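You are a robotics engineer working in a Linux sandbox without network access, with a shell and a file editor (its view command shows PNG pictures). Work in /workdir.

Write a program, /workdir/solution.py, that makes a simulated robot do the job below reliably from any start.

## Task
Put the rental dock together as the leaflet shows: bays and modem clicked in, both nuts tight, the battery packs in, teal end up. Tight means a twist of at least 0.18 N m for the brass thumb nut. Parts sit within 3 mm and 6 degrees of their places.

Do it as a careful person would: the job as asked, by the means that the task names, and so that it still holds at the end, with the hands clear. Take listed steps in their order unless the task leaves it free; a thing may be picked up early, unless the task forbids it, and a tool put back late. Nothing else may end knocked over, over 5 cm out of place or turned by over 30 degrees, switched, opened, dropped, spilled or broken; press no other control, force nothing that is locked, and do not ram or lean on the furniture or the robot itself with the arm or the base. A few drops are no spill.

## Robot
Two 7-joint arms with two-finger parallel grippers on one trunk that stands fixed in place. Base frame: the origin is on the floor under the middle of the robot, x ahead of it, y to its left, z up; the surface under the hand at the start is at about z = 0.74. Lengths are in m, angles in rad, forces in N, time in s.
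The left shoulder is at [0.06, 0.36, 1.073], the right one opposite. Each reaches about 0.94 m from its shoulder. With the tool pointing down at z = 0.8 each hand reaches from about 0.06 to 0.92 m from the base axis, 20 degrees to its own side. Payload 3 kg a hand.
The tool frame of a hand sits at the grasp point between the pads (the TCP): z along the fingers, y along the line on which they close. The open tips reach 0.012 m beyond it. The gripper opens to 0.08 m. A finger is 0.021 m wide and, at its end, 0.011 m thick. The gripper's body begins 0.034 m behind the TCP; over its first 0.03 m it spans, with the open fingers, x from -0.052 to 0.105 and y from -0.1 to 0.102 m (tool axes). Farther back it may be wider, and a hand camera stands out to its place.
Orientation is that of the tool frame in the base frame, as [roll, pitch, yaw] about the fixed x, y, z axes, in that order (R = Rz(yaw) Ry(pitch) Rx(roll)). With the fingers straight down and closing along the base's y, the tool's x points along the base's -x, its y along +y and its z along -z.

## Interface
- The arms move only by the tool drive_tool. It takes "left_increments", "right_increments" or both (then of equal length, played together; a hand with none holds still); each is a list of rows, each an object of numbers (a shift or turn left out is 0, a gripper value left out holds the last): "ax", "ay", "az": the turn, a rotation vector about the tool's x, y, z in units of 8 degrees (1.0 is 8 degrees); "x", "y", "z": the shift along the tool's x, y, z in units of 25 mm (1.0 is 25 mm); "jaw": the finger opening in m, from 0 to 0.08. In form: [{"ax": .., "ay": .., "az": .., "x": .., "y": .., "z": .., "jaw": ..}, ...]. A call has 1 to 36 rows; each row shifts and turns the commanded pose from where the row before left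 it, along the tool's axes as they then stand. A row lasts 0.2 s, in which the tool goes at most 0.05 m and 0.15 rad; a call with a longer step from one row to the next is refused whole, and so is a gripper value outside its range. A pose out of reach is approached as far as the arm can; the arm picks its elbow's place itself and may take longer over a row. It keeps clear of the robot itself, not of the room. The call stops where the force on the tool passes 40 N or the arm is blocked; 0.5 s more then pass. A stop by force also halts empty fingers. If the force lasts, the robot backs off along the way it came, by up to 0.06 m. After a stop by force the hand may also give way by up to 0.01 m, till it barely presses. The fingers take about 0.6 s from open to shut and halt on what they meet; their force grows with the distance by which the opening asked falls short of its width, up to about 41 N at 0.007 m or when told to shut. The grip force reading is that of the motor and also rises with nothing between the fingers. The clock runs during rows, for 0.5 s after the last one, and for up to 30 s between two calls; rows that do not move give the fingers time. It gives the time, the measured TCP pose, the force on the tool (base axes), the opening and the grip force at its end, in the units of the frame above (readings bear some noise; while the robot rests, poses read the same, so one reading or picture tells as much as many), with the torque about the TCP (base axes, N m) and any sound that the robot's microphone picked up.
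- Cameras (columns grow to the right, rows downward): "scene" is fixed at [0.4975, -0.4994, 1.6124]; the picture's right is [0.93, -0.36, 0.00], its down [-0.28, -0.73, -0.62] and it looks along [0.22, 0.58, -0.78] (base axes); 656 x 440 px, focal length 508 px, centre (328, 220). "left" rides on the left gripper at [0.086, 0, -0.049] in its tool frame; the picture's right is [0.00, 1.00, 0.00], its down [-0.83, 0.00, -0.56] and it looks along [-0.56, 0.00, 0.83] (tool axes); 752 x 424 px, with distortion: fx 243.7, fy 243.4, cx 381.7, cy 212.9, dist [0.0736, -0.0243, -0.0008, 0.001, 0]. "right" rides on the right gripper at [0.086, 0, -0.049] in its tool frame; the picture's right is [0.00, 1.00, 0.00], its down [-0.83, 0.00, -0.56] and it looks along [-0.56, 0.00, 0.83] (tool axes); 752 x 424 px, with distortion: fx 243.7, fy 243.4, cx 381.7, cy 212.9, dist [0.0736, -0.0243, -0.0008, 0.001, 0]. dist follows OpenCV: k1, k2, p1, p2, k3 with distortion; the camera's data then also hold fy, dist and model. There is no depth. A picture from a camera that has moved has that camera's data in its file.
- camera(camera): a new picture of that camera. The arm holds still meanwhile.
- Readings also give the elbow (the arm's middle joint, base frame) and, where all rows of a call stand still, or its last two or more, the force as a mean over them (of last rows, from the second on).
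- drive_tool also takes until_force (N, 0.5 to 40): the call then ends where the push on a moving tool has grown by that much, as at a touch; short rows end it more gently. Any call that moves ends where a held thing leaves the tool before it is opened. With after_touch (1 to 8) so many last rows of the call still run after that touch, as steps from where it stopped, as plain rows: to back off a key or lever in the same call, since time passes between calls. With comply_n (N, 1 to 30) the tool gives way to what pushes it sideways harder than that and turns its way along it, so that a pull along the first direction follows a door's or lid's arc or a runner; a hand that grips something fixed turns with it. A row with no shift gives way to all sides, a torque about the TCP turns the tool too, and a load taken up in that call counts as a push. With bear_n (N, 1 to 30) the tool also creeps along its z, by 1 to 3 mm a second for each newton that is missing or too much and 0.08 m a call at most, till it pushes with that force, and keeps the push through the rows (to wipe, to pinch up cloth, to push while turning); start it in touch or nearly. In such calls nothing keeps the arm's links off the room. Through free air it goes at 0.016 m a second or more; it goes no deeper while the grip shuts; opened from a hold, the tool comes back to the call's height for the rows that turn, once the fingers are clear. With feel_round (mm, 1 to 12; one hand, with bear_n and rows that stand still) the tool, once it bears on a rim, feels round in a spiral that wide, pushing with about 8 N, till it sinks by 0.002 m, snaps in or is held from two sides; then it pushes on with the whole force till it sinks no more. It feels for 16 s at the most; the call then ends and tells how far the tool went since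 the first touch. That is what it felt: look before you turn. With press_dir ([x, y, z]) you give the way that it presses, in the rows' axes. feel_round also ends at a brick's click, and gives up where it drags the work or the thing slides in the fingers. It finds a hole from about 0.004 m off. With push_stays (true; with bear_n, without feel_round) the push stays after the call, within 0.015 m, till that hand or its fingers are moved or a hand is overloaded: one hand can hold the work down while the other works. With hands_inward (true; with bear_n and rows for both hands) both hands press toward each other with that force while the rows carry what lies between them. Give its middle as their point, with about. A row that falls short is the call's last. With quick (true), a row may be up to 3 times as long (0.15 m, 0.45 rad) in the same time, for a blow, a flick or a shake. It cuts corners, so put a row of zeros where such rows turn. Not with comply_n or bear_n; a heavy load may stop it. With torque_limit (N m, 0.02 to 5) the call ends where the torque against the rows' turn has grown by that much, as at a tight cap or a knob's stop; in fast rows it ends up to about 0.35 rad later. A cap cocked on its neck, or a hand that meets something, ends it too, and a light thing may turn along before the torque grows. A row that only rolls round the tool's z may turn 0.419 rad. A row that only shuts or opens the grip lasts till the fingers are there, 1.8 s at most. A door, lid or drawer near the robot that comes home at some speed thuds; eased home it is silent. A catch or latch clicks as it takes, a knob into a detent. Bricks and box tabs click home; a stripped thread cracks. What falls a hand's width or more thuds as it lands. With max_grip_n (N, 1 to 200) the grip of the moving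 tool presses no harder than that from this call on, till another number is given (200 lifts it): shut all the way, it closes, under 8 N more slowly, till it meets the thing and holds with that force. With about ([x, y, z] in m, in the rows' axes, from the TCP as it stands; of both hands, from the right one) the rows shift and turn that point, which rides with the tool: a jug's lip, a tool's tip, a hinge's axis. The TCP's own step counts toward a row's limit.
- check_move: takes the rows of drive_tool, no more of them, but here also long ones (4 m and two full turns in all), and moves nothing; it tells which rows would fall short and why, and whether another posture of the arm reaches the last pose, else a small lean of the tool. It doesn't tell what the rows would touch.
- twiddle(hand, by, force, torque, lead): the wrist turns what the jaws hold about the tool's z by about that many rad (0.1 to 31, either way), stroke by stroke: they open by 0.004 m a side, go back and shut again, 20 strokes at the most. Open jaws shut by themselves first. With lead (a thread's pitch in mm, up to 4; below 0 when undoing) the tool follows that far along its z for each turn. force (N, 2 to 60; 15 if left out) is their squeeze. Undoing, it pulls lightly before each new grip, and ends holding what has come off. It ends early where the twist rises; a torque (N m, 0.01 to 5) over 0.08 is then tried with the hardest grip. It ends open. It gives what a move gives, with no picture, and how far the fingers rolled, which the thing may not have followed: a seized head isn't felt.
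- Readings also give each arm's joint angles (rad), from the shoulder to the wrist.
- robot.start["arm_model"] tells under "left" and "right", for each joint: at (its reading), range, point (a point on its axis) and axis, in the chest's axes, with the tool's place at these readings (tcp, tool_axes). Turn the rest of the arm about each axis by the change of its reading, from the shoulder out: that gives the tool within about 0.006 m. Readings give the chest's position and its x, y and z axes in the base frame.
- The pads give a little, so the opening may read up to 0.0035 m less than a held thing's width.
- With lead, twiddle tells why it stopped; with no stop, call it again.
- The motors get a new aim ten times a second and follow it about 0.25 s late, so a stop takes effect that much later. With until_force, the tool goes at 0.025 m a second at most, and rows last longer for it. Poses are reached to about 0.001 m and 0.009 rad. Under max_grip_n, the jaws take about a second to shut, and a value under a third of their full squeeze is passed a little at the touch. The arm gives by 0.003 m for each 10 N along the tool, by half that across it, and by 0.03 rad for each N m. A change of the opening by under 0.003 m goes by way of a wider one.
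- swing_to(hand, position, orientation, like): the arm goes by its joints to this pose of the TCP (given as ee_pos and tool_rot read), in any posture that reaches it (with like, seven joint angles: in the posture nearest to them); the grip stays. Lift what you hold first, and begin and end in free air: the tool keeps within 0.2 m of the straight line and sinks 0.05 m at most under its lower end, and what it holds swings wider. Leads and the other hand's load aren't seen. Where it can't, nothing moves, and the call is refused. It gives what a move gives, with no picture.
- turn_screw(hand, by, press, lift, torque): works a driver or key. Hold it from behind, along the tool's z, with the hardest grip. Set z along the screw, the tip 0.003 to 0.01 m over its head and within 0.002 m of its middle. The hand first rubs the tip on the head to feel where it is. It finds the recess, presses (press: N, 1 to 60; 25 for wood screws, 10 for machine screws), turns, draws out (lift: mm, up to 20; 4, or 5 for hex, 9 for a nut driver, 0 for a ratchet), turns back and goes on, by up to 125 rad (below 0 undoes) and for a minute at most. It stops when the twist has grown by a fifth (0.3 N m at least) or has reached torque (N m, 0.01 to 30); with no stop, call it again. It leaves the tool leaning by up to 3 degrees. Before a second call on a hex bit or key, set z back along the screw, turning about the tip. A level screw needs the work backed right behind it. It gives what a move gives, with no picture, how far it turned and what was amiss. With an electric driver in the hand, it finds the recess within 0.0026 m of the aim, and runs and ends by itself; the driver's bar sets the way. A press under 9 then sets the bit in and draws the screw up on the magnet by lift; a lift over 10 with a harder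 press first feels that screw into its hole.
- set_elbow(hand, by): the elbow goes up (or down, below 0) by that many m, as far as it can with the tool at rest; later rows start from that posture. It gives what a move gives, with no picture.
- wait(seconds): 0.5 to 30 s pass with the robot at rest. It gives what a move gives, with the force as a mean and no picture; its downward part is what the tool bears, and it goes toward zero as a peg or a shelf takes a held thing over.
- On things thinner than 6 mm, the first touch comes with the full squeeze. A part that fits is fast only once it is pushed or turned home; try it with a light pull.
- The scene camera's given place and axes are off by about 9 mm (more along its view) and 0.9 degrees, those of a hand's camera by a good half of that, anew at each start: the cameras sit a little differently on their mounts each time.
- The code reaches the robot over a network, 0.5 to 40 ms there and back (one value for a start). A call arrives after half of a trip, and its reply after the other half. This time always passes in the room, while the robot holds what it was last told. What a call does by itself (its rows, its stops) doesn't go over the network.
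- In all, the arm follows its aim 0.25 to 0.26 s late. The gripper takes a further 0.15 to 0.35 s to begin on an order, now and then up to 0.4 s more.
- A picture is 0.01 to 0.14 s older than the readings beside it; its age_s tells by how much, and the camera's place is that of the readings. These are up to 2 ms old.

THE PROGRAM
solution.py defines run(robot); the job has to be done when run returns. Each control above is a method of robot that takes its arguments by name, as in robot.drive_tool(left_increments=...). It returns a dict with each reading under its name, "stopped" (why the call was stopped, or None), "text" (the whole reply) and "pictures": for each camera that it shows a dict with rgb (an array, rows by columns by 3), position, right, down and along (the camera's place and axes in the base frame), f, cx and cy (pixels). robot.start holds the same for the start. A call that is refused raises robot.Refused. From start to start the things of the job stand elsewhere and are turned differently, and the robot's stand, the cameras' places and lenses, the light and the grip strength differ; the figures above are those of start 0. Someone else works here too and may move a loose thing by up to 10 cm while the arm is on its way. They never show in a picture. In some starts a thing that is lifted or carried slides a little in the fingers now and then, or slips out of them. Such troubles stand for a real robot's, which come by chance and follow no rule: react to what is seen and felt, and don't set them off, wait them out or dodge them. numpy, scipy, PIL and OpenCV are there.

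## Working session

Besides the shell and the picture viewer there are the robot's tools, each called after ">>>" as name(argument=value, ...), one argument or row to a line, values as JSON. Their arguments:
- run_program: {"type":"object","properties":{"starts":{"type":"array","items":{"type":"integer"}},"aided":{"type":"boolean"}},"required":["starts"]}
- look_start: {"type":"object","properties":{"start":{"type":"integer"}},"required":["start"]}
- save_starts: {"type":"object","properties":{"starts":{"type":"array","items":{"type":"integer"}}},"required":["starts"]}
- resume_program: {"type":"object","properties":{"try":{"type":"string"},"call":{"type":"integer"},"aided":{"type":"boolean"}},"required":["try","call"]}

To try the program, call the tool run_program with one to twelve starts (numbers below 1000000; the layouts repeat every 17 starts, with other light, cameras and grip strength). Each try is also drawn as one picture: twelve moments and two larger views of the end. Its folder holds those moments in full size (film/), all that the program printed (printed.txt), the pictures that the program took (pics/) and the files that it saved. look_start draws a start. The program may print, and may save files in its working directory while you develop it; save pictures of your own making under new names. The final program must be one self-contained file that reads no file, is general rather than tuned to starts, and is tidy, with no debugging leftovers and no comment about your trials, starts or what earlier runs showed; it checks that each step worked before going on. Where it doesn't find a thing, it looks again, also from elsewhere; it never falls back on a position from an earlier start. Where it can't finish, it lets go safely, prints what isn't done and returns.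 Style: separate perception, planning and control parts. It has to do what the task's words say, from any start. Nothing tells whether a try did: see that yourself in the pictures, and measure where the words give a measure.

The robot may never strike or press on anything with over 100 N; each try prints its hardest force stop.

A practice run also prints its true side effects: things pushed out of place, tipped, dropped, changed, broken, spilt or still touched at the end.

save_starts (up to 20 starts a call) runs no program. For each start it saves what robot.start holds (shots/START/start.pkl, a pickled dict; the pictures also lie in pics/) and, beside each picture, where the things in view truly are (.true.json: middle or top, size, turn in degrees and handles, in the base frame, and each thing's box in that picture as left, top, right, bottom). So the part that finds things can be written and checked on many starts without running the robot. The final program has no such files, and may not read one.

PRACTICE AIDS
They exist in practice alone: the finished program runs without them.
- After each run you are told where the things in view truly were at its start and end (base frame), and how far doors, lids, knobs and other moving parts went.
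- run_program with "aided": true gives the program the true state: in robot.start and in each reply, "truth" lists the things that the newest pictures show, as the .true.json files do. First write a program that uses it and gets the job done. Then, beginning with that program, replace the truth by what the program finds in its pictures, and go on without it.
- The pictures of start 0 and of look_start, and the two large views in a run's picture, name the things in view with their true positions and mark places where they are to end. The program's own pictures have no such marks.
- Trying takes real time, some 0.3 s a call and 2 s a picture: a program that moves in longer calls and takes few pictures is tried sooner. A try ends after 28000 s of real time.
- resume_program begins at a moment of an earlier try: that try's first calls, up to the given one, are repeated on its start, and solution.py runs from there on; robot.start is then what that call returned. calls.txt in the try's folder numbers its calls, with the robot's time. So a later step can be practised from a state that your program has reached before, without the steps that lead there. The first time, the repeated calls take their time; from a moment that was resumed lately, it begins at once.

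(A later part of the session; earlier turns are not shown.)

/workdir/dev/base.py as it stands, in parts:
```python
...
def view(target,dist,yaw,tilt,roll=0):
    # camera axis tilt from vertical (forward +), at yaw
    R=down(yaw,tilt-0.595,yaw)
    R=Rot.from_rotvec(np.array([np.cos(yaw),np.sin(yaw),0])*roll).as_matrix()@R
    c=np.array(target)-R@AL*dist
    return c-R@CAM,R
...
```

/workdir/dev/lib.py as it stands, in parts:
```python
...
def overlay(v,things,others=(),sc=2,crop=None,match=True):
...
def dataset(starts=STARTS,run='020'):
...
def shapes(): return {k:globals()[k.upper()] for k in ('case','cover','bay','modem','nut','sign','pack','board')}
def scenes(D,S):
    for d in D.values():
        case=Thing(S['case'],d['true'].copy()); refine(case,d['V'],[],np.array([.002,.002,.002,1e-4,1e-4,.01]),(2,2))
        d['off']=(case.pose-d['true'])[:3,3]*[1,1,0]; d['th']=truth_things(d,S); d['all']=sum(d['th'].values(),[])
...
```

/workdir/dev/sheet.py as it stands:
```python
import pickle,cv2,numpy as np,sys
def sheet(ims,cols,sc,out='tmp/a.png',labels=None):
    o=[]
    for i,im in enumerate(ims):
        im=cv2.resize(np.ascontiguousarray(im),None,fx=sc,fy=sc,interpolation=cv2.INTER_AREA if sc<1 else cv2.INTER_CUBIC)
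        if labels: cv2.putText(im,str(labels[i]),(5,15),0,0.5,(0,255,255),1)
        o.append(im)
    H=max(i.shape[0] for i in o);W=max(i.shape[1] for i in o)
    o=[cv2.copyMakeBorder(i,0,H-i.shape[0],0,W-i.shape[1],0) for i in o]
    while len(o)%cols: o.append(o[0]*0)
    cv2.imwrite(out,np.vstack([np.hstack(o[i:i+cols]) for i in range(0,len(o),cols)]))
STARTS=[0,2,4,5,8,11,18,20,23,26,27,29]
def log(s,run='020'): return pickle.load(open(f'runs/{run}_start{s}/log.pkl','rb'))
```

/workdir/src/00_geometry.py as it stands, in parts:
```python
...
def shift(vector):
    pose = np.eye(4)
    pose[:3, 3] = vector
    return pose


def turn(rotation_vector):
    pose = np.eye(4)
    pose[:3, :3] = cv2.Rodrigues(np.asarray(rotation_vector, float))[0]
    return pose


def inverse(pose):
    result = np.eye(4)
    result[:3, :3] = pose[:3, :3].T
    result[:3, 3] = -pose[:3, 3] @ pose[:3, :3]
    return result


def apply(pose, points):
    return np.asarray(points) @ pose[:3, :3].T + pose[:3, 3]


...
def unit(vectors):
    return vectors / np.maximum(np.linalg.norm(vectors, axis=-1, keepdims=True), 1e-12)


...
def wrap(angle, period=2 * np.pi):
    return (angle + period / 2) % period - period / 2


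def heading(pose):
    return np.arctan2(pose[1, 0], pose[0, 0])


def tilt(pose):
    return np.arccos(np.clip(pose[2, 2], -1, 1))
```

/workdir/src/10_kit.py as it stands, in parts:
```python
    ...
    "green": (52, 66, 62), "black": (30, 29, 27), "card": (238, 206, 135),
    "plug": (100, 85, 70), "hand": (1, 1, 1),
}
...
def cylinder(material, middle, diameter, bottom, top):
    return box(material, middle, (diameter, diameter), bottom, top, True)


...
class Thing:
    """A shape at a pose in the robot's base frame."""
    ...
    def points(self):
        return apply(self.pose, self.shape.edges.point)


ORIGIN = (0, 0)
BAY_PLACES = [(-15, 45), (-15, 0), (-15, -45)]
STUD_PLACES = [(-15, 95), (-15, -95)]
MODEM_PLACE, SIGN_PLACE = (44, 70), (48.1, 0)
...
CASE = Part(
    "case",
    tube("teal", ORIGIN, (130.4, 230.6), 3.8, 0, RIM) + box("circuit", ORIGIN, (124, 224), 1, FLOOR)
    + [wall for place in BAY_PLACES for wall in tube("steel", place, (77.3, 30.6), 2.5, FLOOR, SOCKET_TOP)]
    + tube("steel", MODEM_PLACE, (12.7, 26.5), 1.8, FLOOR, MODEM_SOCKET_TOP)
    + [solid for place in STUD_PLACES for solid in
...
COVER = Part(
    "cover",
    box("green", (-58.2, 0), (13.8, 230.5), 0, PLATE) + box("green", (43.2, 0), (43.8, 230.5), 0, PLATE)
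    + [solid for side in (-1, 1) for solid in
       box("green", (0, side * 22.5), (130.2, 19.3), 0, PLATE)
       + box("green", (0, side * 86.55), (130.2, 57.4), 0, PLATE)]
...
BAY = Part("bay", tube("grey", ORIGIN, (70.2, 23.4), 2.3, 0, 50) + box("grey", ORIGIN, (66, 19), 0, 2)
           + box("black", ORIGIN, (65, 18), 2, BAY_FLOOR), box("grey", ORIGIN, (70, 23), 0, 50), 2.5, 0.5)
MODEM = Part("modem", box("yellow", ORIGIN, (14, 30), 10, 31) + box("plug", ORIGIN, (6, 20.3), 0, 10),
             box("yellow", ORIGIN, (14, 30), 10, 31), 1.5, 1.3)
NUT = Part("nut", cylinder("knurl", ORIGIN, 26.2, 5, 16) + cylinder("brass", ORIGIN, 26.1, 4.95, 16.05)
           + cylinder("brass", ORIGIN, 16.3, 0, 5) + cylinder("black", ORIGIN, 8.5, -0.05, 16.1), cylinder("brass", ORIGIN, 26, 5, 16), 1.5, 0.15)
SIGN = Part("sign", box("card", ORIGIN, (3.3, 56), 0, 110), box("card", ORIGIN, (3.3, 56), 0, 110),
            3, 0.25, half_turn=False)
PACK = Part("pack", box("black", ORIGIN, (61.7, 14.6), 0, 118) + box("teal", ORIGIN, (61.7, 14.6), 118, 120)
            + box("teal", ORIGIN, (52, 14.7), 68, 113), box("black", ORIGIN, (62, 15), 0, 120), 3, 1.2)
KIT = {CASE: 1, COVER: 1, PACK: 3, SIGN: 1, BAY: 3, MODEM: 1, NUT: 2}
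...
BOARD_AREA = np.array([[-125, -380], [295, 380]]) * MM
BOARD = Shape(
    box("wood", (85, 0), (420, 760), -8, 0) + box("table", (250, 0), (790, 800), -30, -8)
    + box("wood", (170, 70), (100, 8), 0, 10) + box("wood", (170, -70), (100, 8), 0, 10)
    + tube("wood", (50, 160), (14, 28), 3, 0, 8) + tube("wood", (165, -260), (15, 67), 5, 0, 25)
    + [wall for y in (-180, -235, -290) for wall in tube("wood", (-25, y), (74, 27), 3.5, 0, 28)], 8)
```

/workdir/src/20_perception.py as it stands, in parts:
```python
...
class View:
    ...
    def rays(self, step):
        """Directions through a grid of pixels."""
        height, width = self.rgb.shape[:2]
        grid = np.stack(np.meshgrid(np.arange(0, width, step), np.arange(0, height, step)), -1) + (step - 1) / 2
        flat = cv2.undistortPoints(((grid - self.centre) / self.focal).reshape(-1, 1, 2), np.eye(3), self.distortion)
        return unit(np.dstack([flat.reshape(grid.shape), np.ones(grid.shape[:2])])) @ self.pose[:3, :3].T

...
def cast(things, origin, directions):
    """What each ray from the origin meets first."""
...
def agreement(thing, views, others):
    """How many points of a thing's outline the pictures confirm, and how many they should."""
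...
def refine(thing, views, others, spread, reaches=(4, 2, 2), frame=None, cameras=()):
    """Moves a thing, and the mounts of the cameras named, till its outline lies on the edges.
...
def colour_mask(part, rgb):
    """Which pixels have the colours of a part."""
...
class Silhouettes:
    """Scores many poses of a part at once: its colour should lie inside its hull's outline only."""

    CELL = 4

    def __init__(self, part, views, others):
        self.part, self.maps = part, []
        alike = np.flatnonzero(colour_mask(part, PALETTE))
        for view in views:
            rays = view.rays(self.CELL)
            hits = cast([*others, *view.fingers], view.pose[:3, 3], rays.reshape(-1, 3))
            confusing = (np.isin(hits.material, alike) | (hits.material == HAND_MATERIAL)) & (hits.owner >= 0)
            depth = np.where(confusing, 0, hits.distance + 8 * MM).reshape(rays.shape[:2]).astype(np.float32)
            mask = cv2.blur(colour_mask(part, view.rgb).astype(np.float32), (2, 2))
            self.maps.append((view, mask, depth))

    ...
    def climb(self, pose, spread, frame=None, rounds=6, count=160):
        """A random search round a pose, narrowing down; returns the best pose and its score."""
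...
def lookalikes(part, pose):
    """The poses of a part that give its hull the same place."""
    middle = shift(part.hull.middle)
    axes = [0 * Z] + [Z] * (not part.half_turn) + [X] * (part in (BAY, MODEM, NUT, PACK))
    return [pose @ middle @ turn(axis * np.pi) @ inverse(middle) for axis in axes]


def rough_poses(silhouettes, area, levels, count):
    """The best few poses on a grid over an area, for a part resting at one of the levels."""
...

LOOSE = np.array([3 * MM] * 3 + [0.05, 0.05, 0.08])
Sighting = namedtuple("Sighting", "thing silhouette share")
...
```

```bash
cd /workdir && df -h . | tail -1 && ls runs/020_start0/pics | head -5 && du -sh runs && head -c 600 runs/020_start0/calls.txt && python - <<'E'
import re
s=open('src/20_perception.py').read()
i=s.index('LOOSE = np.array')
s=s[:i]+'''FREE = np.array([3 * MM, 3 * MM, 3 * MM, 0.05, 0.05, 0.08])
RESTING = np.array([3 * MM, 3 * MM, 0.2 * MM, 0.001, 0.001, 0.08])
GRIPPED = np.array([3 * MM, 0.2 * MM, 3 * MM, 0.005, 0.08, 0.005])


def share(thing, views, others):
    """The part of a thing's outline that the pictures confirm."""
    confirmed, expected = agreement(thing, views, others)
    return confirmed / max(expected, 20)


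def laid_flat(thing, levels):
    """The thing set exactly on the face and level that it nearly lies on, or None."""
    axis = abs(thing.pose[2, :3]).argmax()
    up = thing.pose[:3, axis] * np.sign(thing.pose[2, axis])
    if up[2] < np.cos(0.2):
        return None
    middle = shift(thing.middle)
    flat = Thing(thing.shape, middle @ turn(unit(np.cross(up, Z)) * np.arccos(min(up[2], 1)))
                 @ inverse(middle) @ thing.pose)
    drop = min(np.array(levels) - flat.bottom, key=abs)
    flat.pose = shift(Z * drop) @ flat.pose
    return flat if abs(drop) < 4 * MM else None


def best_fit(part, pose, views, others, levels):
    """Of the poses that look like the one given, the one that fits the edges best, and its share."""
    results = []
    for rank, guess in enumerate(sorted(lookalikes(part, pose), key=lambda pose: round(tilt(pose)))):
        free = Thing(part, guess)
        refine(free, views, others, FREE, (4, 3, 2))
        flat = laid_flat(free, levels)
        if flat:
            refine(flat, views, others, RESTING, (3, 2))
        for thing, favour in ((flat, 0.06), (free, 0)):
            if thing and thing.bottom > min(levels) - 12 * MM:
                confirmed, expected = agreement(thing, views, others)
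                results.append(((confirmed - (0.4 - favour + 0.02 * rank) * expected), thing,
                                confirmed / max(expected, 20)))
    return max(results, key=lambda result: result[0])[1:] if results else (None, 0)


Sighting = namedtuple("Sighting", "quality thing")


def overlap(first, second):
    """Whether the middle of either thing lies in the other's hull."""
    return any((abs(apply(inverse(a.pose), apply(b.pose, b.shape.hull.middle)) - a.shape.hull.middle)
                < a.shape.hull.size / 2 + 5 * MM).all() for a, b in ((first, second), (second, first)))


def search(part, views, others, area, levels, hints=()):
    """Sightings of a part that rests at one of the levels in an area, or near one of the hints."""
    silhouettes = Silhouettes(part, views, others)
    sway = min(0.35, 8 * MM / max(part.size))
    spread = np.array([5 * MM, 5 * MM, 5 * MM, sway, sway, 0.12])
    candidates = [silhouettes.climb(pose, spread) for pose in rough_poses(silhouettes, area, levels, 10)]
    candidates += [(pose, 0.1 + silhouettes.score(pose[None], 3 * MM)[0]) for pose in hints]
    sightings = []
    for pose, score in sorted(candidates, key=lambda candidate: -candidate[1]):
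        rivals = [quality for quality, thing in sightings if overlap(thing, Thing(part, pose))]
        if score < 0.5 or len(rivals) > 2 or max(rivals, default=0) > 0.8:
            continue
        if not any(pose is hint for hint in hints):
            pose = silhouettes.climb(pose, spread / 2)[0]
        thing, confirmed = best_fit(part, pose, views, others, levels)
        if thing:
            outlined = max(silhouettes.score(thing.pose[None], 2 * MM)[0], 0)
            sightings.append(Sighting(np.sqrt(confirmed * outlined), thing))
    return sightings
'''
s=s.replace('''    CELL = 4
''','''    CELL = 6
''').replace('''            hits = cast([*others, *view.fingers], view.pose[:3, 3], rays.reshape(-1, 3))''','''            hits = cast([thing for thing in others if thing.shape is not BOARD] + view.fingers,
                        view.pose[:3, 3], rays.reshape(-1, 3))''').replace('''            mask = cv2.blur(colour_mask(part, view.rgb).astype(np.float32), (2, 2))
''','''            mask = cv2.blur(colour_mask(part, view.rgb).astype(np.float32), (2, 2))
''').replace("self.maps.append((view, mask, depth))","self.maps.append((view, mask, cv2.erode(depth, np.ones((2, 2)))))")
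open('src/20_perception.py','w').write(s)
s=open('src/10_kit.py').read()
s=s.replace('''        return apply(self.pose, self.shape.edges.point)
''','''        return apply(self.pose, self.shape.edges.point)

    @property
    def bottom(self):
        return (self.points[:, 2] - self.shape.edges.radius * self.shape.edges.first.any(1)).min()
''')
s=s.replace('''"plug": (100, 85, 70), "hand"''','''"bore": (85, 58, 20), "plug": (100, 85, 70), "hand"''')
s=s.replace('''+ cylinder("brass", ORIGIN, 16.3, 0, 5) + cylinder("black", ORIGIN, 8.5, -0.05, 16.1), cylinder("brass", ORIGIN, 26, 5, 16), 1.5, 0.15)''','''+ cylinder("brass", ORIGIN, 16.3, 0, 5) + cylinder("bore", ORIGIN, 8.5, -0.05, 16.1),
           cylinder("brass", ORIGIN, 26, 5, 16), 1.5, 0.15)''')
s+='''STANDS = {PACK: [(-25, y) for y in (-180, -235, -290)], SIGN: [(165, -260)]}
'''
open('src/10_kit.py','w').write(s)
E
cat dev/t7.py; cat > dev/t6.py <<'E'
exec(open('dev/lib.py').read())
D=dataset([int(a) for a in sys.argv[1:]]); S=shapes(); scenes(D,S)
for s,d in D.items():
    V=[d['V'][i] for i in (0,1,2,3,5,7,8,9,11,15)]; board=d['th']['board'][0]; known=[board]; area=BOARD_AREA+d['true'][:2,3]+[[-.03],[.03]]; print('start',s)
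    for group in ([CASE],[COVER],[PACK,SIGN],[BAY],[MODEM,NUT]):
        t0=time.time(); R=[]
        for part in group:
            R+=search(part,V,known,area,[0.748]+[0.758]*(part is COVER),[board.pose@shift(np.r_[p,0]*MM) for p in STANDS.get(part,[])])
        line=''
        for q,th in sorted(R,key=lambda r:-r[0]):
            part=th.shape
            if any(overlap(th,k) for k in known[1:]): line+=' (%s %.2f)'%(part.name[0],q); continue
            if sum(k.shape is part for k in known)>=KIT[part]: line+=' X %s %.2f'%(part.name,q); continue
            t=min(d['th'][part.name],key=lambda t:np.linalg.norm(t.middle-th.middle))
            e=(th.middle-t.middle)*1e3; dy=np.degrees(wrap(heading(th.pose)-heading(t.pose),np.pi if part.half_turn else 2*np.pi))*(not part.round)
            line+=' | %s %.2f (%.1f %.1f %.1f) y%.1f t%.1f/%d'%(part.name,q,*e,dy,np.degrees(tilt(th.pose)),t.tilt); known.append(th)
        print(' ',line,'%.0fs'%(time.time()-t0))
E
export OMP_NUM_THREADS=1; python dev/t6.py 0 2 > tmp/o1 & python dev/t6.py 11 8 >tmp/o2; wait; cat tmp/o1 tmp/o2
```

```text
/dev/vda        252G  2.3G   79G   3% /
000_left.json
000_left.png
000_right.json
000_right.png
000_scene.json
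766M	runs
1 2.7 s drive_tool
2 4.1 s drive_tool
3 4.1 s camera
4 5.9 s drive_tool
5 5.9 s camera
6 7.6 s drive_tool
7 7.7 s camera
8 9.9 s drive_tool
9 9.9 s camera
10 12.5 s drive_tool
11 12.5 s camera
12 14.7 s drive_tool
13 14.8 s camera
14 17.2 s drive_tool
15 17.2 s camera
16 20.1 s drive_tool
17 20.1 s camera
18 22.8 s drive_tool
19 24.5 s drive_tool
20 27.2 s drive_tool
21 27.2 s camera
22 28.7 s drive_tool
23 28.7 s camera
24 30.2 s drive_tool
25 30.3 s camera
26 32.4 s drive_tool
27 32.4 s camera
28 35.1 s drive_tool
29 35.1 s camera
30 37.3 s drive_tool
31 37.3 s camera
32 39.7 s drive_tool
33exec(open('dev/lib.py').read())
D=dataset([0,2,11,18]); S=shapes(); scenes(D,S); ims=[]
for s,d in D.items():
    for t in d['th']['nut']:
        if t.tilt>0: print(s,[x for x in d['T'] if 'nut' in x['name']])
        V=sorted(near(d,t,0.5),key=lambda v:np.linalg.norm(v.pose[:3,3]-t.middle))[:5]
        o=[x for x in d['all'] if x is not t]
        for v in V: ims.append(overlay(v,[t],o,5,(230,200)))
sheet(ims,10,0.85)
start 0
   | case 0.71 (0.0 0.0 0.2) y0.1 t0.1/0 10s
   | cover 0.65 (-0.1 0.1 0.4) y0.1 t0.0/0 (c 0.65) (c 0.17) 16s
   | sign 0.68 (0.3 0.0 0.3) y1.0 t0.0/0 (s 0.68) 12s
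   | bay 0.88 (-0.4 -0.1 0.3) y0.1 t0.0/0 | bay 0.84 (-0.0 0.1 -0.1) y-0.1 t0.0/0 | bay 0.81 (-0.7 0.1 0.2) y0.2 t0.0/0 12s
   | nut 0.89 (0.3 0.1 0.2) y0.0 t0.0/0 | nut 0.81 (-0.3 -0.1 0.2) y0.0 t0.0/0 | modem 0.80 (-0.0 0.0 -0.1) y0.9 t0.0/0 (m 0.80) (m 0.54) (m 0.54) (m 0.46) (m 0.46) (m 0.42) (m 0.41) (n 0.40) (n 0.36) (n 0.36) (n 0.32) 20s
start 2
   | case 0.69 (-0.0 -0.1 -0.2) y0.0 t0.0/0 11s
   | cover 0.61 (0.4 -0.0 9.0) y0.1 t4.5/4 (c 0.61) X cover 0.12 17s
   | sign 0.74 (0.1 0.5 0.3) y0.3 t0.0/0 (s 0.73) | pack 0.43 (0.7 -2.4 -1.8) y0.4 t1.5/0 | pack 0.41 (-0.3 -0.5 0.3) y-0.4 t0.0/0 | pack 0.30 (70.9 -119.0 -29.2) y89.2 t90.0/0 X pack 0.26 X pack 0.23 (p 0.21) 17s
   | bay 0.91 (-0.1 0.1 -0.0) y-0.6 t0.0/0 | bay 0.84 (-0.4 0.2 -0.0) y0.2 t0.0/0 | bay 0.81 (0.1 -0.0 -0.2) y-0.0 t0.0/0 X bay 0.44 X bay 0.43 21s
   | modem 0.91 (-0.5 0.0 -0.7) y0.0 t0.0/0 | nut 0.91 (-0.1 0.1 -0.0) y-0.0 t0.0/0 | nut 0.57 (-0.2 0.5 8.3) y-0.0 t90.6/90 (n 0.56) (n 0.50) (m 0.50) (n 0.49) (m 0.47) (m 0.47) 14s
start 11
   | case 0.67 (-0.0 0.0 -0.3) y0.0 t0.1/0 9s
   | cover 0.73 (0.0 0.1 -0.4) y-0.1 t0.0/0 (c 0.73) (c 0.72) 18s
   | sign 0.73 (-0.5 0.1 -0.1) y1.0 t0.0/0 (s 0.72) (s 0.72) | pack 0.45 (0.0 -0.6 0.2) y-0.2 t0.0/0 | pack 0.40 (-0.1 -0.2 -0.2) y-0.1 t0.0/0 | pack 0.35 (-0.0 -0.5 0.2) y-0.0 t0.0/0 18s
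   | bay 0.82 (-0.4 -0.0 -0.1) y-0.2 t0.0/0 | bay 0.82 (0.0 0.1 -0.6) y0.3 t0.0/0 | bay 0.76 (-0.2 0.2 -0.2) y0.4 t0.0/0 (b 0.45) 17s
   | modem 0.93 (-0.2 0.0 -0.3) y0.2 t0.0/0 | nut 0.86 (-0.0 -0.0 -0.3) y-0.0 t0.0/0 (n 0.51) (n 0.51) (m 0.43) (m 0.42) (m 0.40) | nut 0.40 (0.2 0.5 9.8) y0.0 t50.1/54 (n 0.36) (m 0.29) 15s
start 8
   | case 0.76 (0.0 0.0 -0.1) y0.0 t0.0/0 12s
   | cover 0.68 (-0.0 -0.0 -0.1) y-0.2 t0.1/0 (c 0.68) 13s
   | sign 0.73 (-0.4 0.6 0.2) y0.7 t0.0/0 (s 0.73) | pack 0.40 (0.2 -1.1 0.1) y0.8 t0.0/0 13s
   | bay 0.85 (-0.5 0.0 -0.2) y0.5 t0.0/0 | bay 0.79 (-0.4 0.1 -0.4) y0.7 t0.0/0 | bay 0.76 (-0.5 0.1 0.0) y-0.3 t0.0/0 15s
   | modem 0.88 (-0.1 -0.0 -0.6) y-0.1 t0.0/0 | nut 0.83 (-0.3 -0.0 -0.2) y-0.0 t0.0/0 (n 0.72) | nut 0.69 (0.1 1.5 -1.2) y-0.0 t17.6/0 (n 0.61) (n 0.50) (m 0.44) (n 0.43) (m 0.39) (n 0.39) (m 0.38) (m 0.34) 15s
```

```bash
cd /workdir && cat > dev/t8.py <<'E'
exec(open('dev/lib.py').read())
D=dataset([0,8,2]); S=shapes(); scenes(D,S); ims=[]
for s,d in D.items():
    for i in (8,9,11):
        v=d['V'][i]
        o=overlay(v,d['th']['pack'],[t for t in d['all'] if t.shape is not PACK],1).copy()
        ims.append(o)
    for i in (8,9,11):
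        v=d['V'][i]
        m=np.dstack([colour_mask(p,v.rgb) for p in (PACK,COVER,BAY)]).astype(np.uint8)*255
        ims.append(m[::-1,::-1])
    V=[d['V'][i] for i in (0,1,2,3,5,7,8,9,11,15)]
    sil=Silhouettes(PACK,V,d['th']['case']+d['th']['cover'])
    print([(sil.score(t.pose[None],2e-3).round(2),round(share(t,V,[x for x in d['all'] if x is not t]),2),round(share(t,V,d['th']['case']+d['th']['board']),2)) for t in d['th']['pack']])
sheet(ims,3,0.62)
E
OMP_NUM_THREADS=1 python dev/t8.py
```

```text
[(array([0.31]), np.float64(0.55), np.float64(0.5)), (array([0.34]), np.float64(0.61), np.float64(0.42)), (array([0.25]), np.float64(0.76), np.float64(0.53))]
[(array([0.29]), np.float64(0.57), np.float64(0.53)), (array([0.3]), np.float64(0.75), np.float64(0.56)), (array([0.23]), np.float64(0.8), np.float64(0.63))]
[(array([0.3]), np.float64(0.46), np.float64(0.44)), (array([0.29]), np.float64(0.62), np.float64(0.48)), (array([0.25]), np.float64(0.75), np.float64(0.6))]
```

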